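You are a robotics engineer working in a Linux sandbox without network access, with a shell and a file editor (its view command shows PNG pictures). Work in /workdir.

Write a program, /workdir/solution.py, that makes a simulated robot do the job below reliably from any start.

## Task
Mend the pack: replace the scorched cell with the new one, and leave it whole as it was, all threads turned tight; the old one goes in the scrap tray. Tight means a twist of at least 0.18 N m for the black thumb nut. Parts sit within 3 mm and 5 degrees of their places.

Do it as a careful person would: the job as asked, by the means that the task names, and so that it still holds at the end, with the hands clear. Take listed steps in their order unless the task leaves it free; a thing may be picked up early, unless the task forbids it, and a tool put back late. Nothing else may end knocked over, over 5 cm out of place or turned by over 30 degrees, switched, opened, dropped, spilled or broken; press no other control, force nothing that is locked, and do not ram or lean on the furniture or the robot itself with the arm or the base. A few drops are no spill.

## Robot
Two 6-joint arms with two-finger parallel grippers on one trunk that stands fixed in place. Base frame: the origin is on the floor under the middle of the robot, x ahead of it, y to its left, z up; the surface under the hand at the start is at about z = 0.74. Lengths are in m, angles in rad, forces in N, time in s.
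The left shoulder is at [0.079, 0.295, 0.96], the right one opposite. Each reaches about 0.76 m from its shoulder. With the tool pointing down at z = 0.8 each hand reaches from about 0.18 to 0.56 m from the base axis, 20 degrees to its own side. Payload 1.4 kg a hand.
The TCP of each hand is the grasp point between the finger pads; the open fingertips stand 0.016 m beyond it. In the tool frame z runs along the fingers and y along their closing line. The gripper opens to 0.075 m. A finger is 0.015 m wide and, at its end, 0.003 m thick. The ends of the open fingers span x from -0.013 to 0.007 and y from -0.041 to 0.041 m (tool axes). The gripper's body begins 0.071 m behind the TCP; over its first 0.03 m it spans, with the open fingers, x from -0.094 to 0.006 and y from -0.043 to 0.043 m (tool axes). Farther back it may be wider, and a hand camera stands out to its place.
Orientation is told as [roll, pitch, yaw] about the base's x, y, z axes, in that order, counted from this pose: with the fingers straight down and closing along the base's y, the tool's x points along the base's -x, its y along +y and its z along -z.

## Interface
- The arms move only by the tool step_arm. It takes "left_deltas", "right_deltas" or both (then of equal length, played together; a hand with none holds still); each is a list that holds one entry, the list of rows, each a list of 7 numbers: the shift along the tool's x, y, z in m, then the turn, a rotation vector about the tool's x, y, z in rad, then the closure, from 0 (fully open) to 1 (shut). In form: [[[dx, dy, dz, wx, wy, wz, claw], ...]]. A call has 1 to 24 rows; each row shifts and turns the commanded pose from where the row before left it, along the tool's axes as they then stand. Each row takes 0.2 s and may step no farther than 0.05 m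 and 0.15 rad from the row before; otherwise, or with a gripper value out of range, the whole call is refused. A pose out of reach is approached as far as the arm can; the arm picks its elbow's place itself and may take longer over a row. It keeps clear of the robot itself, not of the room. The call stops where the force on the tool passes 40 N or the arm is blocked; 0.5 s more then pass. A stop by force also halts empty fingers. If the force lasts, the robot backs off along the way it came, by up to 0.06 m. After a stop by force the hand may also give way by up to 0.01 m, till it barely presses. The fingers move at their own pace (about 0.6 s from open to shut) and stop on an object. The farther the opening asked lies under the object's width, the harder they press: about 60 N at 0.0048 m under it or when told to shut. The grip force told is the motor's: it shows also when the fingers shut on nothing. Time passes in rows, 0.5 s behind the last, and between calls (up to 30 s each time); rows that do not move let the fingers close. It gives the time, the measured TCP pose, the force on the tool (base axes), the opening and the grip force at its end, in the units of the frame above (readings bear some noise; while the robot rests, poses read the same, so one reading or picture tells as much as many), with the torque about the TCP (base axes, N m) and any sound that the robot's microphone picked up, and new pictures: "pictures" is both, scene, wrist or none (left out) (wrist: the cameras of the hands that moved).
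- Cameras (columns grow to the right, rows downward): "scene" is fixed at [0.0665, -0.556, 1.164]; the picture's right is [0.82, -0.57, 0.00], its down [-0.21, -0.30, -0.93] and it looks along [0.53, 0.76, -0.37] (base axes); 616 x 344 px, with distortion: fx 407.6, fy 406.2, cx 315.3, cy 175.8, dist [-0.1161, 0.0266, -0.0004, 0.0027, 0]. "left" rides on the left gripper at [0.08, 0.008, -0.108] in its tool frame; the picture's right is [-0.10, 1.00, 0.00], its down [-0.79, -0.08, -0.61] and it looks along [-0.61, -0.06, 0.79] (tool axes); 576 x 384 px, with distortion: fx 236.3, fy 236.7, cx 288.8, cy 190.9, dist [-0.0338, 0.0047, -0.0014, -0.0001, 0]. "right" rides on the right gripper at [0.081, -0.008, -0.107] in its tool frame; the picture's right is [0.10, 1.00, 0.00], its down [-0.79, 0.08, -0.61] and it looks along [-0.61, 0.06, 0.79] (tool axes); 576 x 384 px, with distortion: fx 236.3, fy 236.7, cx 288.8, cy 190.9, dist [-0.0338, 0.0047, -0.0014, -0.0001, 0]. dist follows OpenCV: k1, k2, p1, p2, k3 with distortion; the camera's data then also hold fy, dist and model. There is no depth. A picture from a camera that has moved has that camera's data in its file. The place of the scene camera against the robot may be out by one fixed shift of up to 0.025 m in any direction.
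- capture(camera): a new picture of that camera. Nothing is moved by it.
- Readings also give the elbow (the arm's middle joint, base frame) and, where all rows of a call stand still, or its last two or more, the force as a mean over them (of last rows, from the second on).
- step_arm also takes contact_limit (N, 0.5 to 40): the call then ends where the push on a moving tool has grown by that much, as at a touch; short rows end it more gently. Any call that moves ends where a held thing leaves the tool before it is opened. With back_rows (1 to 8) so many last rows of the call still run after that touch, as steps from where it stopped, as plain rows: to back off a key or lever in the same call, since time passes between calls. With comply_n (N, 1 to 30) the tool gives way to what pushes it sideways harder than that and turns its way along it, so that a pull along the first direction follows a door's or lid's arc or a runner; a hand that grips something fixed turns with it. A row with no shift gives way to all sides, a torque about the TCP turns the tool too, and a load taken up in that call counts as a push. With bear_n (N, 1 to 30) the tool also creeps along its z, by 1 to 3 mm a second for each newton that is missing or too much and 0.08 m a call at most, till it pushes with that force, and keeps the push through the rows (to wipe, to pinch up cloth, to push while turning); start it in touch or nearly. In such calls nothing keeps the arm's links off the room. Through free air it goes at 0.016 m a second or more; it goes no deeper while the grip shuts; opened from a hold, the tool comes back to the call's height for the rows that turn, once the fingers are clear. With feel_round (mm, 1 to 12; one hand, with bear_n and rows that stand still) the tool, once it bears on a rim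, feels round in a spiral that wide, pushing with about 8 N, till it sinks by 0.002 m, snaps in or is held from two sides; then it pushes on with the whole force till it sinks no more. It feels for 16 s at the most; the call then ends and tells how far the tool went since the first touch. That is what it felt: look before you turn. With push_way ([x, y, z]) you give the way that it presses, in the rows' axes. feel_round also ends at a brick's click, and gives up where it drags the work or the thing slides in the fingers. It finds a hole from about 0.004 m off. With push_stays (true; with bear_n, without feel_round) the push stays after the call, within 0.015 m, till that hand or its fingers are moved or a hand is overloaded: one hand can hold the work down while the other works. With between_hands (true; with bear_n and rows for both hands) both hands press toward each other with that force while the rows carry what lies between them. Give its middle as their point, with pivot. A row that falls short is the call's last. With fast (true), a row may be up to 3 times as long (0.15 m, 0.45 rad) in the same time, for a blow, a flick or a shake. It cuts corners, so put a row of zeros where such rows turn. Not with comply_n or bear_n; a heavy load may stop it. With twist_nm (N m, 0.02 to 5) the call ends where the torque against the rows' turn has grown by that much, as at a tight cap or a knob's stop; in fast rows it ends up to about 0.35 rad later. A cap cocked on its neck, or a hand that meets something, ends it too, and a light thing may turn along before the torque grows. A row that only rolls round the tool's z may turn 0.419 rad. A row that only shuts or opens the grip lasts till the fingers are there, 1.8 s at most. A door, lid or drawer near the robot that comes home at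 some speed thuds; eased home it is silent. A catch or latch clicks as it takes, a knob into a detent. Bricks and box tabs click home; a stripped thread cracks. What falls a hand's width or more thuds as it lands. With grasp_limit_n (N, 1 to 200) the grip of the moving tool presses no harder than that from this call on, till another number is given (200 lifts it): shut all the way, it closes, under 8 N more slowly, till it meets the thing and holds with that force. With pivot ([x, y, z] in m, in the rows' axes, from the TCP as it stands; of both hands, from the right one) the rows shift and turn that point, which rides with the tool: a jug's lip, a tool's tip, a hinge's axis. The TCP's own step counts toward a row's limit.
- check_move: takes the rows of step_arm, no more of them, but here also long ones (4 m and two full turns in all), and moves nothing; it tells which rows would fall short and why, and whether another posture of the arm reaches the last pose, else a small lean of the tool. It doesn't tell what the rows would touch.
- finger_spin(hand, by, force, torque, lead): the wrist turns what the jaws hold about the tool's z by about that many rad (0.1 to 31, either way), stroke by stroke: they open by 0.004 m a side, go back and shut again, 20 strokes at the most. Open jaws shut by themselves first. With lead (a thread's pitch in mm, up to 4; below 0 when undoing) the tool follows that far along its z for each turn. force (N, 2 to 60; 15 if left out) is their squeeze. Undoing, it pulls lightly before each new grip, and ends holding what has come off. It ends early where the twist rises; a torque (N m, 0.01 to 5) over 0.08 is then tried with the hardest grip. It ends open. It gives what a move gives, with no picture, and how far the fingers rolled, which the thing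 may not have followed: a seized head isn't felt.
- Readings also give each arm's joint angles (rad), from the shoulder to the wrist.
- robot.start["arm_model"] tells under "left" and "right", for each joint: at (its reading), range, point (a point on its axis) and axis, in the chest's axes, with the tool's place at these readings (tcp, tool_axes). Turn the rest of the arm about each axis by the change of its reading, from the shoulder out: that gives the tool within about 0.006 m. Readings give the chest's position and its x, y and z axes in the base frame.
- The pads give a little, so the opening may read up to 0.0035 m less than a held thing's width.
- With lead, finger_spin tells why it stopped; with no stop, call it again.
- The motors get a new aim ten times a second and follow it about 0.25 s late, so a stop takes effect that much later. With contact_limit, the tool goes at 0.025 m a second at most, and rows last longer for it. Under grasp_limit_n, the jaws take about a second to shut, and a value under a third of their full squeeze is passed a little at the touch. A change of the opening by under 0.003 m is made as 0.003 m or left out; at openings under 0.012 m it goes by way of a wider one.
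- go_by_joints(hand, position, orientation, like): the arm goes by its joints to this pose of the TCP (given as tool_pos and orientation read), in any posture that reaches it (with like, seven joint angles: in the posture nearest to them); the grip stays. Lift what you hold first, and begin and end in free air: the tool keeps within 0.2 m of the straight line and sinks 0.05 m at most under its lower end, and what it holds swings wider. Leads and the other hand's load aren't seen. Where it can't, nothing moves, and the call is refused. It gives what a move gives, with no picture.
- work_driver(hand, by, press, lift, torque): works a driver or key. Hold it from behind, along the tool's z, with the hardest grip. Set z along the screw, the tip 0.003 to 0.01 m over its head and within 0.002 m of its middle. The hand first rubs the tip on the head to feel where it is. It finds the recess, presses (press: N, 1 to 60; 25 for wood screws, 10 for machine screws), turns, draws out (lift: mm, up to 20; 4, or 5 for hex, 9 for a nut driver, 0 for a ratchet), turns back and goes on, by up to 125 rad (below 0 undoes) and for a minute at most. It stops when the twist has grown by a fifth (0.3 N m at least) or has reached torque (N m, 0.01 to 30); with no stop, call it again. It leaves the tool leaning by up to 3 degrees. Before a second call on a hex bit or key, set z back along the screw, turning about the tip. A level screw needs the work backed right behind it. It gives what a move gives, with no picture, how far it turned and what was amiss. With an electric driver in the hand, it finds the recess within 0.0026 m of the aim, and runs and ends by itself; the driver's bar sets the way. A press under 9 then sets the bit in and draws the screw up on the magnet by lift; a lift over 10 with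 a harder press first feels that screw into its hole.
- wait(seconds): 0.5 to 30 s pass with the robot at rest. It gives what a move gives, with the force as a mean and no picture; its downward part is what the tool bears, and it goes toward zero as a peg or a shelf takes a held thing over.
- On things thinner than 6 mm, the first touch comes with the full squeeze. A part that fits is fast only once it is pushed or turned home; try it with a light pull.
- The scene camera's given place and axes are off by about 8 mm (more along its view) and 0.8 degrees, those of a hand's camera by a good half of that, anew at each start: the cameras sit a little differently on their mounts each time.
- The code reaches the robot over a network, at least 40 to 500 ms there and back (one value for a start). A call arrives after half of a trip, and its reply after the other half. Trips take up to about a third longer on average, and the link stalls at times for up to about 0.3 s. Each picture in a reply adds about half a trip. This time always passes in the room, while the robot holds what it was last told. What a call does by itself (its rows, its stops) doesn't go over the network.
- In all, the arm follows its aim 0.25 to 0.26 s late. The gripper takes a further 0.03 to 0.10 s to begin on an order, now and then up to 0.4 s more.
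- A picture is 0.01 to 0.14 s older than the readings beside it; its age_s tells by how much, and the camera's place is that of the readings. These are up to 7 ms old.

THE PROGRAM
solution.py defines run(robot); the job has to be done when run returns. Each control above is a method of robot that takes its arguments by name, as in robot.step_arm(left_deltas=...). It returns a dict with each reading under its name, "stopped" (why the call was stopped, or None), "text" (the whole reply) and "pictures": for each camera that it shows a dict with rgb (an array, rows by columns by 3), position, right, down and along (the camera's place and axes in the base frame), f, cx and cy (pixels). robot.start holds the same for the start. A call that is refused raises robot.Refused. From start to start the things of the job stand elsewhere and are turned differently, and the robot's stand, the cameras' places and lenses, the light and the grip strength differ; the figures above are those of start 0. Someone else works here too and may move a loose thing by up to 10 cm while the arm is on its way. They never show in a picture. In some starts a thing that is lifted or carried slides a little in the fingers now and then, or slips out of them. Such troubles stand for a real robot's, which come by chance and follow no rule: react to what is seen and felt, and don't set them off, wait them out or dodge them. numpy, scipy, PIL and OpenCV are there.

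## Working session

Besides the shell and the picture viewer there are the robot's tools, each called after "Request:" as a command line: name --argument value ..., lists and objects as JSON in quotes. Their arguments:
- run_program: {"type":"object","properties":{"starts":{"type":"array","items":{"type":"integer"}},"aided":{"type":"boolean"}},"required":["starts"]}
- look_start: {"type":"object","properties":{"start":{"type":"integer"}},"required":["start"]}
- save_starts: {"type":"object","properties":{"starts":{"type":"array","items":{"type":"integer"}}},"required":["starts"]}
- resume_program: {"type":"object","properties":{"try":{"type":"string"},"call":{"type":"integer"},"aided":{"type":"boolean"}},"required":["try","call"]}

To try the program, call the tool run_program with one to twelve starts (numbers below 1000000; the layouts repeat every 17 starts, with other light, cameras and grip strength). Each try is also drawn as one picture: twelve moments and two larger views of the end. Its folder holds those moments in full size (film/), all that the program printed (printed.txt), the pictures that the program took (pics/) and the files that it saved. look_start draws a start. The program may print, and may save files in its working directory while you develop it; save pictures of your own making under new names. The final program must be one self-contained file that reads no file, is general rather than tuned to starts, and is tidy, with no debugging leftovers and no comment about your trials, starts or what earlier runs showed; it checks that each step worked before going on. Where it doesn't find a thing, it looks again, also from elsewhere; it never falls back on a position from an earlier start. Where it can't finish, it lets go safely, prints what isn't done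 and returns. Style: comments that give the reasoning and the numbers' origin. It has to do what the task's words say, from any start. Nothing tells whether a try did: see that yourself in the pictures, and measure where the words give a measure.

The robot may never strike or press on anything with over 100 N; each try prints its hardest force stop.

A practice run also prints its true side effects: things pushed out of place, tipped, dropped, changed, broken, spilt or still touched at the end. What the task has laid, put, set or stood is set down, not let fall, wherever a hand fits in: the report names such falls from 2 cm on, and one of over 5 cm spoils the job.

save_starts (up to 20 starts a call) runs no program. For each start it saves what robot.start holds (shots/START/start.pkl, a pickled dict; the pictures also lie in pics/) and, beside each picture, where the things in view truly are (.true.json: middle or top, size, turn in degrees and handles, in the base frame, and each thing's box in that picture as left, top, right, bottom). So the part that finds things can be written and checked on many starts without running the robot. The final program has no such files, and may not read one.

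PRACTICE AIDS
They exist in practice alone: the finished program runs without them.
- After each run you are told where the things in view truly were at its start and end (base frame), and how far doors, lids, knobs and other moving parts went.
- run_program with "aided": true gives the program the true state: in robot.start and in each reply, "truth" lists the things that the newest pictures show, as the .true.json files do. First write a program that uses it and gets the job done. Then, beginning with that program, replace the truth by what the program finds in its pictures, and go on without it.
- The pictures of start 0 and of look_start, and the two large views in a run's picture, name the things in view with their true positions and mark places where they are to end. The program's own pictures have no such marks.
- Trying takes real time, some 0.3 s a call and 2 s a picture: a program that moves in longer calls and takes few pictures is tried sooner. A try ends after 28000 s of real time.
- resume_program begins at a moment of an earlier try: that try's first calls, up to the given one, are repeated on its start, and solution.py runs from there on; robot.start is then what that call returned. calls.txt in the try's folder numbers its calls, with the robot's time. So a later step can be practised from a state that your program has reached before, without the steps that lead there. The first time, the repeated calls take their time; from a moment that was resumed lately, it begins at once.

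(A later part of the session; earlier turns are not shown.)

```bash
cd /workdir; cat src/a_head.py src/d_arm.py
```

```text
"""Mends the five-cell pack: nuts, cover and contact strip off, the scorched cell into the scrap tray,
the new cell in, and everything back on with the nuts turned tight.

The motors' readings are off by several degrees, while the parts have a millimetre of play. So every move is
steered by the hand cameras: models of the parts are laid on the edges in their pictures, which tells where
the things are, how a part sits in the fingers, and how each arm's readings err.
"""
from collections import namedtuple

import cv2
import numpy as np
from numpy.linalg import inv, norm
from scipy.linalg import block_diag
from scipy.ndimage import gaussian_filter1d, maximum_filter
from scipy.spatial import ConvexHull
from scipy.spatial.transform import Rotation

MM = 1e-3
DEG = np.pi / 180
TURN = 2 * np.pi


class Mishap(Exception):
    """Something went otherwise than planned, and the step has to be taken up anew."""


class Unfinished(Exception):
    """A step that could not be made to work."""


# ---------------------------------------------------------------- poses
# A pose is a 4 x 4 matrix. These functions also take whole arrays of them.

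X, Y, Z = np.eye(3)


def pose(position=(0, 0, 0), rotvec=(0, 0, 0)):
    position, rotvec = np.broadcast_arrays(np.asarray(position, float), np.asarray(rotvec, float))
    out = np.zeros(position.shape[:-1] + (4, 4))
    out[..., :3, :3] = Rotation.from_rotvec(rotvec.reshape(-1, 3).copy()).as_matrix().reshape(position.shape + (3,))
    out[..., :3, 3], out[..., 3, 3] = position, 1
    return out


def up(height):
    return pose(np.multiply.outer(height, Z))


def turn(angle, axis=Z, centre=(0, 0, 0)):
    return pose(centre) @ pose(rotvec=np.multiply.outer(angle, axis)) @ pose(np.negative(centre))


def apply(frame, points):
    points = np.asarray(points, float)
    return points @ np.swapaxes(frame[..., :3, :3], -1, -2) + (frame[..., None, :3, 3] if points.ndim > 1 else frame[..., :3, 3])


def log(frame):
    """Shift and rotation vector of a pose: the inverse of exp()."""
    shift = frame[..., :3, 3]
    rotvec = Rotation.from_matrix(frame[..., :3, :3].reshape(-1, 3, 3)).as_rotvec()
    return np.concatenate([shift, rotvec.reshape(shift.shape)], axis=-1)


def exp(twist):
    return pose(twist[..., :3], twist[..., 3:])


def adjoint(frame):
    """Carries a small motion told in a frame's own axes to the axes around it."""
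    out = np.zeros(frame.shape[:-2] + (6, 6))
    out[..., :3, :3] = out[..., 3:, 3:] = frame[..., :3, :3]
    out[..., :3, 3:] = np.cross(frame[..., :3, 3:], frame[..., :3, :3], axis=-2)
    return out


def unit(vector):
    return np.asarray(vector, float) / np.maximum(norm(vector, axis=-1, keepdims=True), 1e-12)


def spread(shift, angle):
    """Covariance of a pose from its standard deviations in mm and degrees (one number, or one for each axis)."""
    return np.diag(np.r_[np.ones(3) * shift * MM, np.ones(3) * angle * DEG] ** 2)


DOWN = np.diag([-1.0, 1.0, -1.0, 1.0])  # the tool with its fingers straight down and its camera toward -x
GRIP = np.array([1, 0, 10]) * MM  # parts are taken near the fingertips, which end 8 mm below this point of the tool


def tool_pose(point, yaw, tilt):
    """The tool with its grip at `point` and its jaws level, the wrist leaning toward the camera by `tilt`."""
    return pose(point) @ turn(yaw) @ turn(np.negative(tilt), Y) @ DOWN @ pose(-GRIP)


# ---------------------------------------------------------------- the arms

JOINTS = [0, 1, 3, 4, 5, 6]  # the third of the seven readings is a dummy
ELBOW = 2
# What lies between the motors' readings and the tool's true pose, with its standard deviations: each joint's
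# zero, its sag per N m, a shift of the tool, a shift of the bench frame, and each joint's play.
ZERO, SAG, TOOL, FRAME, PLAY = (slice(k, k + 6) for k in range(0, 30, 6))
ERROR_SIZE = np.r_[np.array([1, 2, 2.5, 3.5, 2.5, 4]) * DEG, np.array([0, 0.15, 0.3, 0.7, 0.6, 0]) * DEG,
                   [1.5 * MM] * 3, [0.4 * DEG] * 3, np.array([50, 50, 5]) * MM, np.array([0.7, 0.7, 8]) * DEG,
                   np.array([0.12, 0.06, 0.06, 0.1, 0.15, 0.15]) * DEG]
STAND = (0.175, 0.87)  # its front and top in the base frame, as check_move tells them
WINDUP = np.r_[[6 * MM] * 3, [4 * DEG] * 3]  # the most that corrections may add up to: about 8 N on a blocked hand


class Arm:
    """One arm. Its goals are true poses in the bench frame; a Kalman filter, fed by the hand camera's
    pictures of the pack, learns how they differ from what the motors read."""

    def __init__(self, robot, name):
        self.robot, self.name, self.side = robot, name, 1 if name == "left" else -1
        model = robot.start["arm_model"][name]
        chest = np.array(robot.start["chest position"])
        self.rest = np.array(model["at"])[JOINTS]
        # A sagging joint meets its stop when it reads 0.1 rad less, and the other joints then throw the hand aside.
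        self.low, self.high = np.array(model["range"])[JOINTS].T + [[0.1], [-0.1]]
        self.low[ELBOW] = 0.4  # it is straight at 0.24, and nearly stretched the arm follows its aim badly
        self.points, self.axes = np.array(model["point"])[JOINTS] + chest, unit(np.array(model["axis"])[JOINTS])
        self.rest_pose = pose(model["tcp"] + chest, Rotation.from_matrix(np.transpose(model["tool_axes"])).as_rotvec())
        self.bench = pose((0.55, 0, 0.74))  # the bench frame in the base frame; until the pack is found, the middle of the reach
        self.error, self.doubt = np.zeros(30), np.diag(ERROR_SIZE ** 2)
        self.joints, self.held = self.rest, None
        self.take(robot.start)
        self.aim, self.wound = self.read, np.zeros(6)  # the commanded pose, and the corrections made to it
        self.claw = 1 - min(self.width / OPEN, 1)
        self.mount = inv(self.read) @ Picture(robot.start["pictures"][name]).read
        # Swung out to its own side, the arm leaves the whole bench to the other.
        self.home = self.solve(inv(self.bench) @ tool_pose((0.2, self.side * 0.46, 1.0), self.side * 45 * DEG, 0))[0]

    def chain(self, joints):
        """The tool's pose in the base frame, with a point on each joint's axis and that axis."""
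        steps = pose(self.points) @ pose(rotvec=self.axes * (joints - self.rest)[..., None]) @ pose(-self.points)
        frame, points, axes = np.eye(4), [], []
        for k in range(6):
            frame = frame @ steps[..., k, :, :]
            points.append(apply(frame, self.points[k]))
            axes.append(frame[..., :3, :3] @ self.axes[k])
        return frame @ self.rest_pose, np.stack(points, axis=-2), np.stack(axes, axis=-2)

    @staticmethod
    def jacobian(tool, points, axes):
        """How the tool moves, in its own axes, with each joint."""
        return adjoint(inv(tool)) @ np.swapaxes(np.concatenate([np.cross(points, axes), axes], axis=-1), -1, -2)

    def true_pose(self, joints):
        """The tool's pose in the bench frame at these readings, its Jacobian, and the load on each joint."""
        _, points, axes = self.chain(joints)
        # Rough masses of upper arm, forearm, wrist and hand, with the last joint that carries each:
        # only the shape of the load matters, as the filter learns its size.
        masses = ((1, [1, 2], 1), (1, [2, 3], 2), (0.6, [4], 3), (0.8, [5], 5))
        load = sum(mass * (np.arange(6) <= last)
                   * (np.cross(points[..., at, :].mean(-2, keepdims=True) - points, -9.8 * Z) * axes).sum(-1)
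                   for mass, at, last in masses)
        error = self.error
        tool, points, axes = self.chain(joints + error[ZERO] + error[SAG] * load + error[PLAY])
        tool = tool @ exp(error[TOOL])
        return exp(error[FRAME]) @ inv(self.bench) @ tool, self.jacobian(tool, points, axes), load

    def solve(self, goals, start=(0.3, 0.6, 1.4, 0.9, 1.57, 0), spare=0.0):
        """The readings that bring the tool nearest to each goal, and the room (rad) left to the joints' stops.

        The room is -1 where the goal is out of reach. Begun from the middle of its range, the wrist's roll
        finds the right way round.
        """
        shape, goals = goals.shape[:-2], goals.reshape(-1, 4, 4)
        joints = np.array(np.broadcast_to(start, (len(goals), 6)), float)
        low, high = self.low + spare, self.high - spare
        scale = np.array([1, 1, 1, 0.2, 0.2, 0.2])  # a radian counts like the hand's length
        misses, busy = np.zeros(len(goals)), np.arange(len(goals))
        for _ in range(30):
            if not len(busy):
                break
            now = joints[busy]
            tool, slopes, _ = self.true_pose(now)
            miss, slopes = scale * log(inv(tool) @ goals[busy]), scale[:, None] * slopes
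            pull = np.einsum("nij,ni->nj", slopes, miss)
            free = ~((now <= low) & (pull < 0) | (now >= high) & (pull > 0))
            slopes = slopes * free[:, None]
            damping = (2e-5 + 0.15 * norm(miss, axis=1))[:, None, None] * np.eye(6)  # keeps it from swinging about a far goal
            step = np.linalg.solve(np.swapaxes(slopes, 1, 2) @ slopes + damping, (pull * free)[..., None])[..., 0]
            size = np.abs(step).max(1)
            joints[busy] = np.clip(now + step / np.maximum(size / 0.5, 1)[:, None], low, high)
            misses[busy], busy = norm(miss, axis=1), busy[size > 3e-4]
        room = np.minimum(joints - self.low, self.high - joints)
        room[:, ELBOW] /= 2  # the elbow moves twice as far as the others for a change of reach
        # The robot keeps the hand off its own stand. That counts like a joint's stop, on a lever of 0.2 m.
        clear = (apply(self.chain(joints)[0], HAND_CORNERS)[..., ::2] - STAND).max(-1).min(-1)
        room = np.minimum(room.min(1), clear / 0.2)
        return joints.reshape(shape + (6,)), np.where(misses < 0.5 * MM, room, -1).reshape(shape)

    def take(self, reply):
        """Takes in a reply's readings."""
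        self.reply = reply
        rotvec = Rotation.from_euler("xyz", reply[self.name + "_orientation"]).as_rotvec()
        self.read = pose(reply[self.name + "_tool_pos"], rotvec) @ DOWN
        self.width = reply[self.name + "_grip_width"]
        self.push, self.twist = reply[self.name + "_force"][2], reply[self.name + "_torque"][2]
        # The joints are told coarsely, the pose finely: one Newton step makes them agree.
        joints = np.array(reply[self.name + "_joint angles"])[JOINTS]
        tool, points, axes = self.chain(joints)
        slopes = self.jacobian(tool, points, axes)
        joints = joints + np.linalg.solve(slopes.T @ slopes + 1e-6 * np.eye(6), slopes.T @ log(inv(tool) @ self.read))
        # A joint's play is forgotten as it moves.
        kept = np.ones(30)
        kept[PLAY] = np.exp(-np.abs(joints - self.joints) / 0.03 - 0.05)
        self.error = self.error * kept
        self.doubt = self.doubt * np.outer(kept, kept) + np.diag(ERROR_SIZE ** 2 * (1 - kept ** 2))
        self.joints = joints

    @property
    def tool(self):
        return self.true_pose(self.joints)[0]

    def view(self):
        """The bench frame as the camera is expected to see it, its covariance, and how it moves with each error."""
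        tool, per_joint, load = self.true_pose(self.joints)
        slopes = np.hstack([per_joint, per_joint * load, np.eye(6), adjoint(inv(tool)), per_joint])
        slopes = -adjoint(inv(self.mount)) @ slopes
        return inv(tool @ self.mount), slopes @ self.doubt @ slopes.T + spread(0.15, 0.03), slopes

    def learn(self, shift, after):
        """Kalman update from a picture that moved the view by `shift` and narrowed its covariance to `after`."""
        _, before, slopes = self.view()
        gain = self.doubt @ slopes.T @ inv(before)
        self.error = self.error + gain @ shift
        self.doubt = self.doubt - gain @ (before - after) @ gain.T

    def tie(self, seen):
        """Starts the filter anew from one view of the bench frame, good to about 2 mm and a degree."""
        self.error = np.zeros(30)
        place = self.tool @ self.mount @ seen
        self.bench = self.bench @ pose(place[:3, 3] * [1, 1, 0], log(place)[3:] * Z)
        weight = inv(adjoint(seen) @ spread(2, 1) @ adjoint(seen).T)
        for _ in range(3):  # the step is too large for one linear update
            self.doubt = np.diag(ERROR_SIZE ** 2)
            view, before, _ = self.view()
            after = inv(inv(before) + weight)
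            self.learn(after @ weight @ log(seen @ inv(view)), after)

    def hand(self, fingers=FINGER_MASKS):
        """The hand's own parts as bodies that ride with the camera."""
        frame = inv(self.mount)
        return [Body(fingers[side], frame @ pose(side * self.width / 2 * Y), True, None) for side in (-1, 1)] + [Body(PALM, frame, True, None)]

    def find_fingers(self):
        """Learns how the camera sits on its mount, from the open fingers' outline against the mat."""
        bodies = [Body(body.solids, self.mount @ body.pose, False, 0) for body in self.hand(FINGERS)]
        fit = Fit(self.picture(), inv(self.mount), bodies + [Body(MAT, turn(np.pi, X, Z / 2), True, None)], [spread((3, 3, 6), 0.3)])
        if fit.quality(0) > 0.6:
            self.mount = inv(fit.view)
        return fit.quality(0) > 0.6

    def rows_by_joints(self, path, pace=0.035):
        """Rows along a path of readings, at this pace in m a row and just under the 0.15 rad allowed.

        The joints trail their aims unequally, which throws the hand off its path. So shoulder and elbow
        keep the pace too, as if on levers of 0.25 m.
        """
        aims = np.vstack([self.aim[None], self.chain(path)[0]])
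        steps = log(inv(aims[:-1]) @ aims[1:])
        swings = 0.25 * np.abs(np.diff(path, axis=0, prepend=path[:1])[:, :ELBOW + 1]).max(1)
        cost = np.maximum(np.maximum(norm(steps[:, :3], axis=1), swings) / pace, norm(steps[:, 3:], axis=1) / 0.146)
        cost = np.r_[0, np.cumsum(cost + 1e-9)]
        count = int(np.ceil(cost[-1]))
        at = np.interp(np.linspace(0, cost[-1], count + 1), cost, np.arange(len(aims)))
        leg = np.minimum(at.astype(int), len(steps) - 1)
        aims = aims[leg] @ exp(steps[leg] * (at - leg)[:, None])
        self.aim = aims[-1]
        return [row + [self.claw] for row in log(inv(aims[:-1]) @ aims[1:]).tolist()]

    def rows(self, goals, pace=0.015):
        """Rows through true poses in the bench frame."""
        path, room = self.solve(goals.reshape(-1, 4, 4))
        if room.min() < 0:
            raise Mishap(f"a pose is out of the {self.name} arm's reach")
        return self.rows_by_joints(path, pace)

    def pause(self, count=1, opening=None):
        """Rows that stand still, with the jaws set to this opening from now on."""
        if opening is not None:
            self.claw = float(np.clip(1 - opening / OPEN, 0, 1))
        return [[0.0] * 6 + [self.claw] for _ in range(count)]

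    def play(self, rows, **options):
        """Plays rows. Returns whether they were stopped by a twist that was asked for; any other stop is a mishap."""
        stopped = None
        while rows and not stopped:
            try:
                self.take(self.robot.step_arm(**{self.name + "_deltas": [rows[:24]]}, **options))
            except self.robot.Refused as refusal:
                self.aim = self.read
                raise Mishap(f"a move was refused: {refusal}") from None
            if "out of reach" in self.reply["text"]:
                self.aim = self.read
                raise Mishap(f"the {self.name} arm fell short")
            rows, stopped = rows[24:], self.reply["stopped"]
        if stopped:
            self.aim = self.read
        if self.held and self.width < self.held.shape.width / 2:
            part, self.held = self.held, None
            part.pose, part.holder, part.missing = self.tool @ part.pose, None, True
            raise Mishap(f"the {part.name} slipped out of the fingers")
        if stopped and "twist_nm" not in options:
            raise Mishap(f"the {self.name} arm was stopped: {stopped}")
        return bool(stopped)

    def move(self, goal, pace=0.015):
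        self.play(self.rows(goal, pace))

    def correct(self, goal, share):
        """Has the next rows make up for a share of what the tool falls short of its goal by.

        Friction leaves it up to 3 mm short, and the robot's own commanded pose drifts from `aim`.
        """
        step = np.clip(self.wound + share * log(inv(self.tool) @ goal), -WINDUP, WINDUP) - self.wound
        self.wound, self.aim = self.wound + step, self.aim @ exp(-step)

    def sideways(self, goal, point):
        """The goal, raised or lowered so that this point of the tool is at its present height."""
        return up(apply(self.tool, point)[2] - apply(goal, point)[2]) @ goal

    def settle(self, goal, points, within, level=False):
        """Brings these points of the tool close to their goals; with `level`, only sideways."""
        for _ in range(4):
            wanted = self.sideways(goal, np.mean(points, axis=0)) if level else goal
            if norm(apply(wanted, points) - apply(self.tool, points), axis=1).max() < within:
                return
            self.correct(wanted, 0.7)
            self.move(goal)

    def picture(self):
        """A picture with its readings, after a row at rest: a picture is up to 0.14 s older than they are."""
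        self.play(self.pause(), pictures="wrist")
        return Picture(self.reply["pictures"][self.name])
```

```bash
cd /workdir; cat lg.sh; for r in 027_start39 027_start41 027_start32 027_start34; do echo == $r; cat runs/$r/printed.txt | tail -8; ls runs/$r; done; grep -n "Mishap\|isn't\|slid\|shifted" runs/027_start39/note.txt | head
```

```text
#!/bin/sh
# lg.sh RUN FROM_REGEX [N] [grep -v regex]
awk -v p="$2" '$0~p{f=1} f' runs/$1*/note.txt | grep -v "${4:-spot }" | sed 's/  */ /g; s/\[ /[/g' | cut -c1-190 | head -${3:-100}
== 027_start39
While trying to put in the new cell: the new cell slid in the fingers.
While trying to put in the new cell: the new cell isn't where it was.
The pack is mended.
calls.txt
film
film.png
note.txt
pics
printed.txt
snaps.pkl
solution.py
tape.pkl
== 027_start41
While trying to put in the cover: the cover isn't where it was.
The pack is mended.
calls.txt
film
film.png
note.txt
pics
printed.txt
snaps.pkl
solution.py
tape.pkl
== 027_start32
While trying to take off the right nut: the right nut has shifted in the fingers.
The pack is mended.
calls.txt
film
film.png
note.txt
pics
printed.txt
snaps.pkl
solution.py
tape.pkl
== 027_start34
The pack is mended.
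calls.txt
film
film.png
note.txt
pics
printed.txt
snaps.pkl
solution.py
tape.pkl
193: 329.9 c134     look#23 left <1.0 86.6 128.0 yaw 79 tilt 25 roll -0> HELD [1.2 86.7 112.4 | 0.3 -0.6 0.0] slid [0.0 -0.6 -0.4 | 0.3 -0.1 0.0]
203: 334.6 c136    look#24 left <-103.1 150.0 91.4 yaw -10 tilt 24 roll -0> HELD [-103.3 150.1 75.7 | -0.7 0.9 -89.8] slid [-0.1 -0.6 -0.5 | 0.2 -0.0 0.0]
206: 337.0 c138    look#25 left <-100.8 150.6 48.0 yaw -11 tilt 25 roll 0> HELD [-100.7 150.7 32.4 | 0.4 -0.0 -90.2] slid [-0.1 -0.6 -0.4 | 0.4 -0.1 -0.0]
322: 606.5 c238     look#37 left <-2.1 -86.9 122.3 yaw 49 tilt 24 roll 0> HELD [-1.1 -85.8 110.6 | 0.7 -0.6 -0.3] slid [0.1 -0.0 0.5 | 0.9 -0.8 -0.0]
332: 610.5 c240    look#38 left <-103.1 -149.9 86.1 yaw 5 tilt 23 roll 0> HELD [-101.8 -149.8 74.3 | -0.1 0.2 -44.8] slid [0.1 -0.0 0.5 | 0.9 -0.8 -0.0]
335: 613.0 c242    look#39 left <-102.1 -150.5 42.7 yaw 4 tilt 23 roll -0> HELD [-100.9 -150.5 30.9 | -0.1 0.1 -45.0] slid [0.1 -0.0 0.5 | 0.9 -0.8 -0.0]
372: 639.6 c265     look#44 left <0.4 0.2 115.1 yaw -90 tilt 35 roll -0> HELD [0.1 -0.2 105.3 | 0.1 0.5 -0.2] slid [-0.2 0.1 1.4 | 0.1 0.3 -0.2]
427: 677.5 c302     look#49 left <-169.3 2.3 24.0 yaw -89 tilt 24 roll 0> HELD [-169.4 1.4 12.0 | 0.3 0.1 0.5] slid [-0.1 -0.0 0.2 | -0.1 0.1 0.0]
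434: 680.8 c304    look#50 left <-170.8 1.1 87.3 yaw -70 tilt 24 roll -0> HELD [-170.7 0.2 75.2 | 0.3 0.3 19.7] slid [-0.1 0.0 0.2 | -0.1 0.1 0.0]
437: 683.4 c306    look#51 left <-170.0 1.2 42.5 yaw -70 tilt 25 roll 0> HELD [-169.8 0.4 30.5 | 0.2 -0.4 20.2] slid [-0.1 0.0 0.2 | -0.1 0.1 0.0]
```

```bash
cd /workdir; cat trace.py
```

```text
# ======================================================= DEV ONLY
import pickle as _pk, time as _tm, traceback as _tb, sys as _sys, os as _os
_T = dict(job=None, depth=0, n=0, calls=0, out=None, tape=None, snaps=None, clock=0.0)
np.set_printoptions(precision=1, suppress=True, linewidth=200)
_SH = {k: v for k, v in globals().items() if isinstance(v, Shape)}

def _note(*a):
    if _T['out'] is None:
        _T['out'] = open('note.txt', 'w')
    print(f"{_T['clock']:6.1f} c{_T['calls']:<4d}" + ' ' * _T['depth'], *a, file=_T['out'], flush=True)

def _p(m):
    if m is None: return 'None'
    l = log(m)
    return f"[{l[0]/MM:.1f} {l[1]/MM:.1f} {l[2]/MM:.1f} | {l[3]/DEG:.1f} {l[4]/DEG:.1f} {l[5]/DEG:.1f}]"

def _hand(m):
    g = apply(m, GRIP) / MM
    return f"<{g[0]:.1f} {g[1]:.1f} {g[2]:.1f} yaw {np.arctan2(-m[0,1], m[1,1])/DEG:.0f} tilt {np.arctan2(-m[2,0], -m[2,2])/DEG:.0f} roll {np.arcsin(m[2,1])/DEG:.0f}>"

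def _s(v):
    if isinstance(v, Thing): return v.name
    if isinstance(v, Arm): return v.name
    if isinstance(v, Goals): return f"Goals({len(v.places)})"
    if isinstance(v, Strokes): return f"Strokes({v.arm.name} tilt {v.tilt/DEG:.0f} {v.low/DEG:.0f}..{v.high/DEG:.0f})"
    if isinstance(v, np.ndarray):
        if v.shape == (4, 4): return _hand(v) if v[2, 2] < -0.3 and abs(v[2, 1]) < 0.5 else _p(v)
        return f"array{v.shape}"
    if isinstance(v, (float, np.floating)): return f"{v:.4f}"
    if isinstance(v, tuple): return '(' + ', '.join(map(_s, v)) + ')'
    if callable(v): return getattr(v, '__name__', 'fn')
    return str(v)[:60]

def _wrap(cls, name):
    inner = getattr(cls, name)
    def outer(self, *a, **k):
        _note(f"{name}({', '.join(map(_s, a))})")
        _T['depth'] += 1
        t = _tm.process_time()
        try:
            r = inner(self, *a, **k)
        except Exception as e:
            _T['depth'] -= 1
            _note(f"!! {name}: {type(e).__name__} {e}")
            raise
        _T['depth'] -= 1
        t = _tm.process_time() - t
        if r is not None or t > 2: _note(f"-> {_s(r)}" + (f"  cpu {t:.1f}" if t > 2 else ''))
        return r
    setattr(cls, name, outer)

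def _pack(d):
    return {**d, 'rgb': cv2.imencode('.png', d['rgb'], [cv2.IMWRITE_PNG_COMPRESSION, 1])[1]}

def _state(job):
    arms = [{k: (job.things.index(v) if k == 'held' and v else v) for k, v in vars(a).items() if k not in ('robot', 'reply', 'picture')} for a in job.arms]
    things = [{**vars(t), 'shape': next(k for k, v in _SH.items() if v is t.shape), 'holder': t.holder and t.holder.name} for t in job.things]
    return dict(arms=arms, things=things, arm=job.arm.name, bare=np.packbits(job.bare))

class _Rec:
    def __init__(self, robot):
        self.robot, self.start, self.Refused = robot, robot.start, robot.Refused
        _T['tape'] = open('tape.pkl', 'wb'); _T['snaps'] = open('snaps.pkl', 'wb')
        _pk.dump(robot.start, _T['tape'])
    def __getattr__(self, name):
        def call(**k):
            r = getattr(self.robot, name)(**k)
            _T['calls'] += 1; _T['clock'] = r['clock']
            _pk.dump((name, k, {**r, 'pictures': {c: _pack(d) for c, d in r.get('pictures', {}).items()}}), _T['tape']); _T['tape'].flush()
            if r['stopped']: _note('STOP', r['stopped'])
            extra = [l for l in r['text'].split('\n') if 'sound' in l.lower() or 'heard' in l.lower() or 'short' in l.lower()]
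            if extra: _note('TEXT', extra)
            return r
        return call

_picture = Arm.picture
def _snap(self):
    p = _picture(self)
    f, chain = _sys._getframe(1), []
    loc = f.f_locals
    args = dict(thing=loc['thing'] and _T['job'].things.index(loc['thing']), shift=loc['shift'], angle=loc['angle']) if f.f_code.co_name == 'look' else {}
    while f and len(chain) < 8:
        if f.f_code.co_name not in ('outer', '<genexpr>'): chain.append(f.f_code.co_name)
        f = f.f_back
    _T['n'] += 1
    if _T['snaps']:
        _pk.dump(dict(n=_T['n'], call=_T['calls'], chain=chain, args=args, state=_state(_T['job']), picture=_pack(p.data), truth=self.reply.get('truth')), _T['snaps']); _T['snaps'].flush()
    return p
Arm.picture = _snap

_fit = Fit.__init__
def _fitted(self, *a):
    _fit(self, *a)
    if not _T.get('quiet'):
        _note('  fit', ' '.join(f"{int(f)}/{int(d)}" for f, d in zip(self.found, self.due)), 'view', self.shift[:3] / MM, self.shift[3:6] / DEG)
Fit.__init__ = _fitted

_look = Bench.look
def _looked(self, thing=None, *a):
    r = _look(self, thing, *a)
    arm = self.arm
    s = f"look#{_T['n']} {arm.name} {_hand(arm.tool)}"
    if thing: s += f" {thing.name} {r} {_p(thing.pose)}"
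    if arm.held: s += f" HELD {_p(arm.tool @ arm.held.pose)} slid {_p(inv(arm.held.taken) @ arm.held.pose)}"
    _note(s)
    return r
Bench.look = _looked

_spot = Bench.spot
def _spotted(self, thing, *a):
    t = _tm.process_time()
    _T['quiet'] = True
    r = _spot(self, thing, *a)
    _T['quiet'] = False
    _note(f"spot {thing.name} {r:.2f} {'' if thing.missing else _p(thing.pose)} cpu {_tm.process_time() - t:.1f}")
    return r
Bench.spot = _spotted

_play = Arm.play
def _played(self, rows, **k):
    try:
        return _play(self, rows, **k)
    finally:
        if 'pictures' not in k:
            _note(f"   . {self.name[0]} {len(rows)} {_hand(self.tool)} lag {(self.read - self.aim)[:3, 3] / MM} w {self.width / MM:.1f} F {np.array(self.reply[self.name + '_force'])} Tz {self.reply[self.name + '_torque'][2]}")
Arm.play = _played

for _c, _names in ((Arm, 'find_fingers'), (Bench, 'find find_pack survey use'), (Handler, 'fetch choose_grasp detours best_goal pick lower let_go set_down shed insert'),
                   (Job, 'plan_strokes nut_height unscrew lift_off start_nut screw_on is_tight find_scorched scrap put_back recover persist retire')):
    for _n in _names.split():
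        if hasattr(_c, _n): _wrap(_c, _n)

_init = Job.__init__
def _made(self, robot):
    _T['job'] = self
    _init(self, robot)
Job.__init__ = _made

_run = run
def run(robot):
    try:
        _run(_Rec(robot))
    except BaseException:
        _note(_tb.format_exc())
        print(_tb.format_exc()[-600:])
    _note('cpu total', _tm.process_time())
```

```bash
cd /workdir; awk '/persist\(put in the new cell/{f=1} f' runs/027_start39/note.txt | grep -v "best_goal\|-> \[\| fit " | sed 's/  */ /g; s/\[ /[/g' | cut -c1-200 | head -120
```

```text
 775.6 c379 persist(put in the new cell, outer, new cell)
 775.6 c379 put_back(new cell)
 775.6 c379 fetch(new cell, Goals(1))
 775.6 c379 choose_grasp(new cell, Goals(1))
 775.6 c379 detours(new cell, array(2, 144))
 775.6 c379 -> (array(2, 144), Goals(46), array(46,)) cpu 5.3
 775.6 c379 -> (left, [1.4 9.2 46.1 | 58.8 31.3 -70.1]) cpu 5.5
 775.6 c379 pick(new cell, [1.4 9.2 46.1 | 58.8 31.3 -70.1])
 784.4 c380 . l 12 <114.4 90.4 86.7 yaw -18 tilt 31 roll 0> lag [2.1 -1.1 1.1] w 46.0 F [3.9 0. 1. ] Tz 0.08
 785.2 c381 . l 1 <114.1 91.2 86.4 yaw -18 tilt 30 roll 0> lag [1.1 -0.3 0.3] w 46.0 F [0.1 0.1 0.4] Tz 0.02
 786.0 c382 look#68 left <114.4 92.0 86.7 yaw -18 tilt 30 roll 0> new cell True [63.7 88.3 12.8 | 69.2 70.1 69.7]
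 787.6 c383 . l 4 <113.6 88.2 42.9 yaw -19 tilt 30 roll 0> lag [0.1 -0.7 2.6] w 46.0 F [2.4 0.6 0.6] Tz 0.01
 788.4 c384 look#69 left <113.5 88.6 42.9 yaw -19 tilt 30 roll 0> new cell True [63.8 88.1 12.7 | 69.1 70.1 69.8]
 789.5 c385 . l 1 <113.6 88.8 39.7 yaw -19 tilt 30 roll 0> lag [-0.1 0. -0.6] w 46.0 F [-6.6 -0.3 0.6] Tz 0.04
 790.5 c386 . l 2 <114.1 88.8 11.8 yaw -19 tilt 30 roll 0> lag [0.5 0.1 -0.5] w 46.0 F [-9.5 -1.5 1.9] Tz 0.04
 791.3 c387 look#70 left <114.2 89.0 10.0 yaw -19 tilt 30 roll 0> new cell True [63.9 88.6 12.0 | 68.5 69.9 70.3]
 792.4 c388 . l 1 <114.1 90.0 10.5 yaw -19 tilt 31 roll 0> lag [0.3 0.5 -2. ] w 46.0 F [6.3 -0.3 -0.6] Tz 0.0
 793.1 c389 . l 1 <114.4 89.6 11.8 yaw -19 tilt 31 roll 0> lag [0.5 0. -0.6] w 46.0 F [-2.6 0. -1.1] Tz -0.03
 794.9 c390 . l 1 <114.8 88.9 12.7 yaw -19 tilt 31 roll 0> lag [0.9 -0.6 0.3] w 25.3 F [-4.9 0.2 -0.1] Tz -0.02
 795.9 c391 . l 2 <113.2 88.6 17.5 yaw -19 tilt 30 roll 0> lag [-1.6 -0.2 -2.7] w 25.3 F [10.6 0.3 -3.5] Tz 0.0
 796.9 c392 . l 2 <114.5 89.1 23.7 yaw -19 tilt 31 roll 0> lag [-0.3 0.3 -3.9] w 25.3 F [0.8 -0.5 -3.5] Tz -0.04
 797.7 c393 look#71 left <113.7 89.8 23.2 yaw -19 tilt 30 roll 0> HELD [60.8 107.7 25.1 | 80.6 57.4 53.7] slid [0.0 0.0 0.0 | 0.0 -0.0 0.0]
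 797.7 c393 lower([66.5 105.5 12.0 | 77.0 54.8 55.3], array(10,))
 799.1 c394 . l 2 <122.1 87.1 21.6 yaw -19 tilt 37 roll 0> lag [1.9 -0.2 -2.3] w 25.3 F [9.5 0. -3.1] Tz 0.03
 799.9 c395 . l 1 <121.1 88.0 20.5 yaw -19 tilt 36 roll 0> lag [1.6 0.4 -0.6] w 25.3 F [-6.2 -0.7 -0.3] Tz 0.02
 800.6 c396 . l 1 <121.7 86.9 20.0 yaw -19 tilt 36 roll 0> lag [2.3 -0.7 1. ] w 25.3 F [-8.6 -1.6 0.1] Tz 0.02
 801.4 c397 . l 1 <119.9 86.3 17.5 yaw -19 tilt 35 roll -0> lag [0.5 -1.2 0.6] w 25.3 F [-9.1 -0.6 0.7] Tz -0.02
 802.2 c398 . l 1 <119.5 87.4 16.2 yaw -19 tilt 35 roll -0> lag [0.2 -0.1 1.3] w 25.3 F [-1.7 -0.1 0.9] Tz 0.03
 803.2 c399 . l 1 <119.8 86.9 15.0 yaw -19 tilt 35 roll -0> lag [0.5 -0.7 2.1] w 25.3 F [4.5 -0.5 2.7] Tz 0.03
 804.0 c400 . l 1 <120.1 87.0 13.6 yaw -19 tilt 35 roll -0> lag [0.8 -0.6 2.7] w 25.3 F [4.3 -0.1 1.4] Tz 0.03
 804.8 c401 . l 1 <120.4 86.9 12.0 yaw -19 tilt 35 roll 0> lag [1. -0.7 3.1] w 25.3 F [5.9 -0.9 1.8] Tz 0.0
 804.8 c401 -> False
 804.8 c401 let_go(0.0000)
 806.2 c402 . l 1 <120.5 86.6 12.3 yaw -19 tilt 35 roll -0> lag [1.1 -0.9 3.4] w 46.2 F [0.3 -0.3 0.1] Tz 0.0
 807.0 c403 look#72 left <120.4 86.6 12.0 yaw -19 tilt 35 roll -0> new cell True [67.8 107.1 12.7 | 77.4 54.9 55.0]
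 807.0 c403 !! pick: Mishap the new cell slid in the fingers
 807.0 c403 !! fetch: Mishap the new cell slid in the fingers
 807.0 c403 !! put_back: Mishap the new cell slid in the fingers
 808.5 c404 . l 1 <120.4 86.6 12.0 yaw -19 tilt 35 roll -0> lag [1.1 -0.9 3.4] w 49.1 F [0.9 -0.7 0.1] Tz 0.0
 808.5 c404 put_back(new cell)
 808.5 c404 fetch(new cell, Goals(1))
 808.5 c404 choose_grasp(new cell, Goals(1))
 808.5 c404 detours(new cell, array(2, 144))
 808.5 c404 -> (array(2, 144), Goals(46), array(46,)) cpu 6.0
 808.5 c404 -> (left, [0.0 9.2 45.9 | 46.7 46.7 -80.9]) cpu 6.2
 808.5 c404 pick(new cell, [0.0 9.2 45.9 | 46.7 46.7 -80.9])
 816.8 c405 . l 7 <115.5 90.3 88.4 yaw -19 tilt 30 roll 0> lag [0.5 -0.2 3. ] w 49.1 F [-6.7 0.8 0.2] Tz 0.01
 818.0 c406 . l 1 <114.4 91.4 85.8 yaw -19 tilt 30 roll 0> lag [-0.8 1.1 -0.9] w 46.2 F [2.6 0.2 1.1] Tz 0.03
 818.8 c407 look#73 left <114.4 91.5 85.8 yaw -19 tilt 30 roll 0> new cell True [66.9 106.9 12.5 | 77.3 54.8 55.0]
 820.5 c408 . l 4 <113.8 91.7 43.3 yaw -19 tilt 30 roll 0> lag [-0.4 1.3 2.6] w 46.2 F [0.5 -0.7 1.3] Tz 0.02
 821.3 c409 look#74 left <114.0 91.7 43.7 yaw -19 tilt 30 roll 0> new cell True [67.4 106.9 12.8 | 77.8 55.1 54.7]
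 822.6 c410 . l 1 <115.3 90.3 39.5 yaw -19 tilt 29 roll -0> lag [0.9 -0. -0.5] w 46.2 F [4.4 0.4 0. ] Tz 0.02
 823.6 c411 . l 2 <114.4 90.6 13.1 yaw -19 tilt 29 roll -0> lag [-0.2 0.2 0.8] w 46.2 F [-0.3 -0.3 0.7] Tz 0.04
 824.4 c412 look#75 left <114.6 91.4 12.8 yaw -19 tilt 29 roll -0> new cell True [67.8 106.3 12.4 | 77.2 54.8 55.0]
 825.5 c413 . l 1 <113.5 90.7 9.6 yaw -19 tilt 30 roll 0> lag [-1. 0.9 -2.8] w 46.2 F [6.3 1. 2.9] Tz -0.03
 826.3 c414 . l 1 <115.5 88.7 10.6 yaw -19 tilt 30 roll 0> lag [0.5 -1. -2. ] w 46.2 F [8.2 0.5 -0.4] Tz 0.04
 827.1 c415 . l 1 <115.4 89.5 10.6 yaw -19 tilt 30 roll 0> lag [0.4 -0.3 -2. ] w 46.2 F [4.4 0.2 -1. ] Tz -0.02
 827.9 c416 . l 1 <117.6 89.7 16.6 yaw -19 tilt 30 roll 0> lag [2.6 -0.1 4. ] w 46.2 F [-6.6 0. 0.6] Tz -0.01
 829.6 c417 . l 1 <117.5 89.4 16.6 yaw -19 tilt 30 roll 0> lag [2.6 -0.4 4. ] w 25.1 F [-2.5 0.4 1.8] Tz -0.02
 830.8 c418 . l 3 <116.0 89.4 22.5 yaw -19 tilt 30 roll -0> lag [-1.5 0.1 -1.5] w 25.1 F [7.7 -0.4 -3.1] Tz -0.04
 831.8 c419 . l 2 <117.4 89.1 29.7 yaw -19 tilt 30 roll 0> lag [-0.1 -0.2 -1.8] w 25.1 F [-0.6 -0.5 -2.2] Tz -0.01
 832.6 c420 look#76 left <117.0 90.2 29.2 yaw -19 tilt 30 roll 0> HELD [67.0 107.4 25.5 | 77.8 55.5 54.8] slid [-0.3 0.2 -0.2 | 0.5 0.3 -0.0]
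 832.6 c420 detours(new cell, array(2, 144))
 832.6 c420 -> (array(2, 144), Goals(46), array(46,)) cpu 5.5
 832.6 c420 set_down(new cell, [-166.2 308.1 13.1 | 87.8 23.5 23.5])
 842.5 c421 . l 17 <-138.8 262.4 93.9 yaw -60 tilt 31 roll 0> lag [0.1 0.7 -1. ] w 25.1 F [4.1 2.5 -1.8] Tz 0.02
 843.3 c422 look#77 left <-139.5 262.7 93.8 yaw -60 tilt 30 roll 0> HELD [-166.1 309.1 90.1 | 88.1 23.5 23.6] slid [-0.1 0.7 -0.9 | 0.7 0.2 -0.0]
 844.9 c423 . l 4 <-139.6 261.5 48.3 yaw -60 tilt 31 roll 0> lag [-0. -0.3 1.2] w 25.1 F [-3.4 -1.9 0.7] Tz -0.02
 845.7 c424 look#78 left <-139.3 262.1 48.5 yaw -60 tilt 31 roll 0> HELD [-165.9 308.2 44.5 | 87.6 23.6 23.7] slid [-0.2 0.5 -0.6 | 0.3 0.4 -0.0]
 847.0 c425 . l 2 <-138.9 261.3 29.7 yaw -60 tilt 30 roll -0> lag [1. -0.4 2.8] w 25.1 F [-0.4 0.6 0.6] Tz 0.05
 847.0 c425 lower([-166.2 308.1 13.1 | 87.8 23.5 23.5], array(11,))
 847.7 c426 . l 1 <-139.0 261.7 25.0 yaw -60 tilt 31 roll 0> lag [0.8 -0.1 2. ] w 25.1 F [0.3 0.8 0.1] Tz 0.0
 848.5 c427 . l 1 <-138.9 262.0 22.4 yaw -60 tilt 31 roll 0> lag [0.9 0.1 2.4] w 25.1 F [-0.7 0.1 1.9] Tz -0.02
 849.3 c428 . l 1 <-139.6 261.1 20.4 yaw -60 tilt 31 roll 0> lag [0.1 -0.9 1.9] w 25.1 F [1.3 0.3 0.3] Tz 0.01
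 850.1 c429 . l 1 <-140.6 261.5 17.8 yaw -60 tilt 30 roll 0> lag [-0.9 -0.4 0.8] w 25.1 F [-2. -1.4 0.5] Tz -0.01
 850.9 c430 . l 1 <-140.3 261.9 17.3 yaw -60 tilt 30 roll 0> lag [-0.5 -0.1 1.8] w 25.1 F [-2.9 -1.8 0.2] Tz -0.01
 851.7 c431 . l 1 <-140.4 262.1 16.7 yaw -60 tilt 31 roll 0> lag [-0.6 0.2 2.7] w 25.1 F [-3.1 -1.6 3.5] Tz -0.02
 852.5 c432 . l 1 <-140.4 262.1 16.4 yaw -60 tilt 31 roll 0> lag [-0.6 0.2 3.9] w 25.1 F [-2.6 -2.1 6.7] Tz -0.02
 853.2 c433 . l 1 <-140.4 262.1 16.6 yaw -60 tilt 31 roll 0> lag [-0.6 0.2 2.5] w 24.9 F [-1.7 -1.7 5.1] Tz 0.02
 853.2 c433 -> False
 853.2 c433 let_go(0.0000)
 854.6 c434 . l 1 <-140.4 262.0 17.1 yaw -60 tilt 31 roll 0> lag [-0.6 0.1 3. ] w 46.0 F [-0.1 -0.1 0.5] Tz 0.03
 855.4 c435 look#79 left <-140.2 262.2 17.0 yaw -60 tilt 31 roll 0> new cell True [-170.9 305.6 13.2 | 87.8 23.4 23.3]
 855.4 c435 choose_grasp(new cell, Goals(1))
 855.4 c435 detours(new cell, array(2, 144))
 855.4 c435 -> (array(2, 144), Goals(47), array(47,)) cpu 6.1
 855.4 c435 -> (left, <0.0 -0.0 50.0 yaw -90 tilt 60 roll 0>) cpu 6.4
 855.4 c435 pick(new cell, <0.0 -0.0 50.0 yaw -90 tilt 60 roll 0>)
 865.3 c436 . l 13 <-145.7 260.4 86.2 yaw -60 tilt -30 roll -0> lag [0.4 -1.4 0.9] w 46.0 F [-3.8 0.2 1.3] Tz -0.01
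 866.1 c437 . l 1 <-145.6 260.2 86.2 yaw -60 tilt -30 roll -0> lag [0.3 -0.8 0.7] w 46.0 F [-2.4 -0.4 0.8] Tz 0.0
 866.9 c438 look#80 left <-145.3 259.9 86.3 yaw -61 tilt -30 roll -0> new cell True [-173.5 307.1 13.0 | 87.8 23.3 23.3]
 868.3 c439 . l 3 <-147.8 263.3 42.4 yaw -60 tilt -30 roll 0> lag [0.9 -0.4 1.4] w 46.0 F [-0.1 -1.3 2.5] Tz 0.02
 869.1 c440 look#81 left <-147.8 263.0 42.2 yaw -60 tilt -29 roll 0> new cell True [-173.6 307.6 13.2 | 87.8 23.3 23.2]
 870.3 c441 . l 2 <-148.1 264.3 14.1 yaw -60 tilt -30 roll -0> lag [0.8 0.2 0.9] w 46.0 F [-2.8 -1. 1.2] Tz 0.02
 871.0 c442 look#82 left <-148.2 264.3 14.1 yaw -60 tilt -30 roll -0> new cell True [-173.3 307.6 13.2 | 87.8 23.4 23.3]
 872.8 c443 . l 1 <-147.7 265.4 14.1 yaw -60 tilt -30 roll -0> lag [1.4 1.2 0.9] w 25.3 F [1.9 -1.6 1.5] Tz 0.05
 873.8 c444 . l 2 <-146.1 266.0 19.9 yaw -60 tilt -30 roll 0> lag [1.5 0.6 -1.7] w 25.3 F [0.9 -0.9 -2.7] Tz 0.01
 874.8 c445 . l 2 <-146.8 266.4 27.3 yaw -60 tilt -30 roll 0> lag [0.8 1. -1.8] w 25.3 F [3.1 0.1 -2.6] Tz 0.0
 875.6 c446 look#83 left <-146.8 266.4 27.2 yaw -60 tilt -30 roll 0> HELD [-171.6 309.6 26.8 | 88.0 23.2 23.6] slid [0.0 0.6 -0.4 | 0.2 -0.1 -0.0]
 875.6 c446 detours(new cell, array(2, 144))
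 875.6 c446 -> (array(2, 144), Goals(52), array(52,)) cpu 5.7
 875.6 c446 set_down(new cell, [-80.0 210.0 0.0 | 0.0 0.0 90.0])
 885.9 c447 . l 18 <-83.1 211.0 124.2 yaw 0 tilt 59 roll 0> lag [-2.5 0.7 -2.4] w 25.3 F [-0.4 -0.3 1.4] Tz 0.01
 886.6 c448 look#84 left <-83.9 210.4 123.4 yaw 0 tilt 59 roll -0> HELD [-84.8 210.5 74.2 | 1.4 1.2 90.0] slid [0.1 1.2 0.2 | 0.9 -0.1 -0.0]
 888.3 c449 . l 4 <-81.7 210.7 78.3 yaw -0 tilt 61 roll -0> lag [-1.6 0.5 -1.3] w 25.3 F [0.3 -0.5 2.6] Tz 0.04
 889.1 c450 look#85 left <-82.2 210.4 77.8 yaw -0 tilt 60 roll -0> HELD [-81.7 210.0 28.6 | -0.1 0.4 89.9] slid [-0.3 0.8 0.3 | 0.5 0.1 -0.0]
 890.4 c451 . l 2 <-83.0 209.5 58.3 yaw -0 tilt 60 roll -0> lag [-2.5 -0.7 -0.9] w 25.3 F [-0.8 -2.1 1.5] Tz 0.0
 890.4 c451 lower([-80.0 210.0 0.0 | 0.0 0.0 90.0], array(11,))
 891.2 c452 . l 1 <-81.8 210.0 54.0 yaw 0 tilt 60 roll -0> lag [-1.2 -0.2 -1.1] w 25.3 F [-0.5 -1.3 1.1] Tz 0.0
 892.0 c453 . l 1 <-80.0 209.8 50.6 yaw -0 tilt 61 roll 0> lag [0.6 -0.4 -1.6] w 25.3 F [-1.1 0.4 2.2] Tz -0.03
 892.8 c454 . l 1 <-79.8 210.1 49.5 yaw -0 tilt 61 roll 0> lag [0.8 -0. -1.1] w 25.3 F [-2. 0.4 1.6] Tz -0.04
 893.5 c455 . l 1 <-78.8 210.6 49.5 yaw -0 tilt 61 roll 0> lag [1.8 0.5 0.3] w 25.3 F [1.1 0.1 -1. ] Tz -0.04
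 894.3 c456 . l 1 <-78.7 210.9 49.5 yaw -0 tilt 61 roll 0> lag [1.8 0.7 1.8] w 25.3 F [-0.1 1.2 -0.7] Tz 0.01
 895.1 c457 . l 1 <-78.9 211.5 49.8 yaw 0 tilt 61 roll 0> lag [1.7 1.3 3.5] w 25.3 F [-2.2 -0.2 0.9] Tz 0.02
 895.9 c458 . l 1 <-78.4 210.5 49.9 yaw -0 tilt 61 roll 0> lag [2.2 0.3 5.1] w 25.3 F [-0.4 0.2 -1.7] Tz -0.04
 896.7 c459 . l 1 <-78.2 210.1 49.0 yaw -0 tilt 61 roll 0> lag [2.4 -0.1 5.8] w 25.3 F [-1.6 -0.5 4.8] Tz -0.02
 897.5 c460 . l 1 <-78.2 210.2 49.0 yaw 0 tilt 61 roll 0> lag [2.4 0. 7.3] w 25.3 F [-1.2 -0.4 4.5] Tz -0.02
 898.2 c461 . l 1 <-78.4 211.7 48.8 yaw 0 tilt 61 roll 0> lag [2.2 1.6 8.6] w 25.3 F [-1.3 -1.1 2.7] Tz 0.01
 899.0 c462 . l 1 <-78.3 210.8 48.7 yaw -0 tilt 61 roll 0> lag [2.3 0.7 9.9] w 25.3 F [-0.2 0.2 5.4] Tz 0.0
 899.0 c462 -> True
```

```bash
cd /workdir; awk '/c462/{f=1} f' runs/027_start39/note.txt | grep -v "best_goal\|-> \[\| fit \| \. " | sed 's/  */ /g; s/\[ /[/g' | cut -c1-170 | head -40; echo; grep -n -B12 -A10 "!! .*cover isn't where" runs/027_start41/note.txt | grep -v " fit \| \. " | sed 's/  */ /g; s/\[ /[/g' | cut -c1-170 | head -30; echo;  grep -n -B12 -A14 "!! set_down.*shifted" runs/027_start32/note.txt | grep -v " fit \| \. " | sed 's/  */ /g; s/\[ /[/g' | cut -c1-190 | head -30
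```

```text
 899.0 c462 -> True
 899.0 c462 let_go(0.0000)
 900.8 c464 look#86 left <-83.0 210.1 44.4 yaw 0 tilt 60 roll -0> new cell False [-77.5 210.7 0.0 | -0.0 -0.0 89.9]
 900.8 c464 !! let_go: Mishap the new cell isn't where it was
 900.8 c464 !! set_down: Mishap the new cell isn't where it was
 900.8 c464 !! fetch: Mishap the new cell isn't where it was
 900.8 c464 !! put_back: Mishap the new cell isn't where it was
 902.0 c465 recover(new cell)
 902.0 c465 find(new cell)
 904.5 c467 look#87 left <-86.6 208.8 106.5 yaw 0 tilt 58 roll -1>
 904.5 c467 spot new cell 0.74 [-79.5 212.2 0.8 | 0.3 0.9 4.1] cpu 3.3
 904.5 c467 -> None cpu 3.6
 904.5 c467 -> None cpu 3.6
 904.5 c467 put_back(new cell)
 904.5 c467 fetch(new cell, Goals(1))
 904.5 c467 choose_grasp(new cell, Goals(1))
 904.5 c467 -> (left, <0.0 0.0 50.0 yaw -15 tilt 25 roll 0>)
 904.5 c467 pick(new cell, <0.0 0.0 50.0 yaw -15 tilt 25 roll 0>)
 911.7 c470 look#88 left <-79.4 211.3 87.5 yaw -11 tilt 24 roll -1> new cell True [-77.5 212.0 0.1 | 0.0 0.2 4.1]
 913.5 c472 look#89 left <-79.5 211.8 79.9 yaw -11 tilt 24 roll -1> new cell True [-77.5 212.3 0.0 | -0.0 0.1 4.1]
 916.4 c475 look#90 left <-77.0 212.9 51.2 yaw -11 tilt 25 roll 0> new cell True [-77.8 212.5 0.4 | -0.0 0.1 4.1]
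 921.8 c480 look#91 left <-79.9 213.1 60.1 yaw -11 tilt 24 roll -0> HELD [-79.7 213.0 11.4 | -0.0 0.3 4.1] slid [0.1 -0.1 0.2 | -0.0 -0.1 -0.0]
 921.8 c480 insert(new cell, [0.0 -30.0 12.0 | 0.0 0.0 -60.0])
 926.2 c482 look#92 left <-45.8 -29.8 128.7 yaw -75 tilt 25 roll 0> HELD [-45.5 -29.5 80.2 | 0.7 0.2 -60.0] slid [-0.4 0.1 0.4 | -0.0 0.3 0.0]
 928.7 c484 look#93 left <-1.3 -29.0 136.1 yaw -75 tilt 25 roll 0> HELD [-1.1 -29.1 87.6 | 0.3 0.1 -59.8] slid [-0.1 0.0 0.3 | 0.0 0.1 -0.0]
 931.3 c487 lower([0.0 -30.0 12.0 | 0.0 0.0 -60.0], array(8,))
 937.6 c495 -> True
 939.2 c497 look#94 left <0.1 -29.8 96.5 yaw -75 tilt 25 roll 0> HELD [0.3 -30.5 47.9 | -0.2 -0.1 -59.9] slid [0.0 -0.0 0.3 | -0.1 0.1 -0.0]
 943.6 c502 lower([0.0 -30.0 12.0 | 0.0 0.0 -60.0], array(7,))
 949.1 c509 -> True
 949.1 c509 lower([0.0 -30.0 12.0 | 0.0 0.0 -60.0], array(4,), 20)
 952.3 c513 -> True
 952.3 c513 lower([0.0 -30.0 12.0 | 0.0 0.0 -60.0], array(10,), 20)
 957.8 c520 -> False
 958.5 c521 look#95 left <0.5 -29.4 60.7 yaw -75 tilt 25 roll 0> HELD [0.6 -29.3 11.9 | 0.6 0.5 -59.8] slid [-0.5 0.2 -0.1 | 0.2 0.8 0.0]
 958.5 c521 let_go(0.0120)
 961.5 c523 look#96 left <0.4 -29.2 61.2 yaw -75 tilt 25 roll 0> new cell True [0.8 -30.3 11.8 | 0.5 0.2 -59.8]
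 961.5 c523 -> None cpu 3.3
 961.5 c523 -> None cpu 42.2
 961.5 c523 persist(put in the contact strip, outer, contact strip)

770- 938.8 c481 -> False
772- 939.6 c482 look#95 left <0.3 0.3 80.9 yaw -90 tilt 25 roll 0> HELD [0.2 -0.2 70.7 | 0.0 0.0 0.0] slid [-0.1 -0.1 0.9 | 0.1 0.1 -0.0]
773- 939.6 c482 let_go(0.0710)
777- 942.6 c484 look#96 left <-0.1 0.0 81.6 yaw -90 tilt 25 roll 0> cover False [0.2 -0.2 71.0 | -0.0 -0.0 0.0]
778: 942.6 c484 !! let_go: Mishap the cover isn't where it was
779: 942.6 c484 !! put_back: Mishap the cover isn't where it was
781- 944.0 c485 recover(cover)
782- 944.0 c485 find(cover)
785- 946.1 c487 look#97 left <0.1 -1.0 83.6 yaw -90 tilt 25 roll 0>
786- 946.1 c487 spot cover 0.42 [-0.4 -1.0 71.5 | 0.1 0.0 -0.1] cpu 1.1
787- 946.1 c487 put_back(cover)
788- 946.1 c487 -> None cpu 5.0
789- 946.1 c487 persist(screw on the right nut, outer, right nut)

350- 781.1 c285 look#37 left <0.2 -88.5 126.2 yaw 34 tilt 45 roll -0> HELD [0.9 -88.1 112.2 | -0.3 -0.1 -0.3] slid [0.0 0.0 0.2 | -0.1 0.1 0.0]
351- 781.1 c285 -> True
352- 781.1 c285 -> None cpu 5.4
353- 781.1 c285 fetch(right nut, Goals(20))
354- 781.1 c285 best_goal(right nut, Goals(20))
355- 781.1 c285 -> [-100.0 -150.0 0.0 | 0.0 0.0 -30.0]
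356- 781.1 c285 -> [-100.0 -150.0 0.0 | 0.0 0.0 -30.0]
357- 781.1 c285 set_down(right nut, [-100.0 -150.0 0.0 | 0.0 0.0 -30.0])
361- 785.4 c287 look#38 left <-100.8 -148.3 88.5 yaw 4 tilt 45 roll 0> HELD [-101.1 -148.2 72.2 | -3.3 10.6 -29.6] slid [0.0 0.0 0.0 | 0.0 -0.0 -0.0]
362: 785.4 c287 !! set_down: Mishap the right nut has shifted in the fingers
363- 785.4 c287 fetch(right nut, Goals(20))
364- 785.4 c287 best_goal(right nut, Goals(20))
365- 785.4 c287 detours(right nut, array(2, 144))
366- 785.4 c287 -> (array(2, 144), Goals(125), array(125,)) cpu 19.3
367- 785.4 c287 best_goal(right nut, Goals(125), array(125,))
368- 785.4 c287 -> [-102.7 -150.0 2.7 | -5.2 19.5 -29.7]
369- 785.4 c287 set_down(right nut, [-102.7 -150.0 2.7 | -5.2 19.5 -29.7])
372- 810.2 c289 look#39 left <-99.8 -152.8 98.3 yaw 3 tilt 36 roll 1> HELD [-102.5 -152.5 82.2 | -5.2 19.1 -30.4] slid [-0.0 0.1 0.0 | 0.1 0.1 -0.0]
375- 813.2 c291 look#40 left <-100.6 -149.2 49.2 yaw 4 tilt 36 roll 1> HELD [-103.6 -148.9 33.2 | -5.1 19.8 -29.8] slid [-0.0 0.0 -0.0 | 0.0 0.1 -0.0]
```

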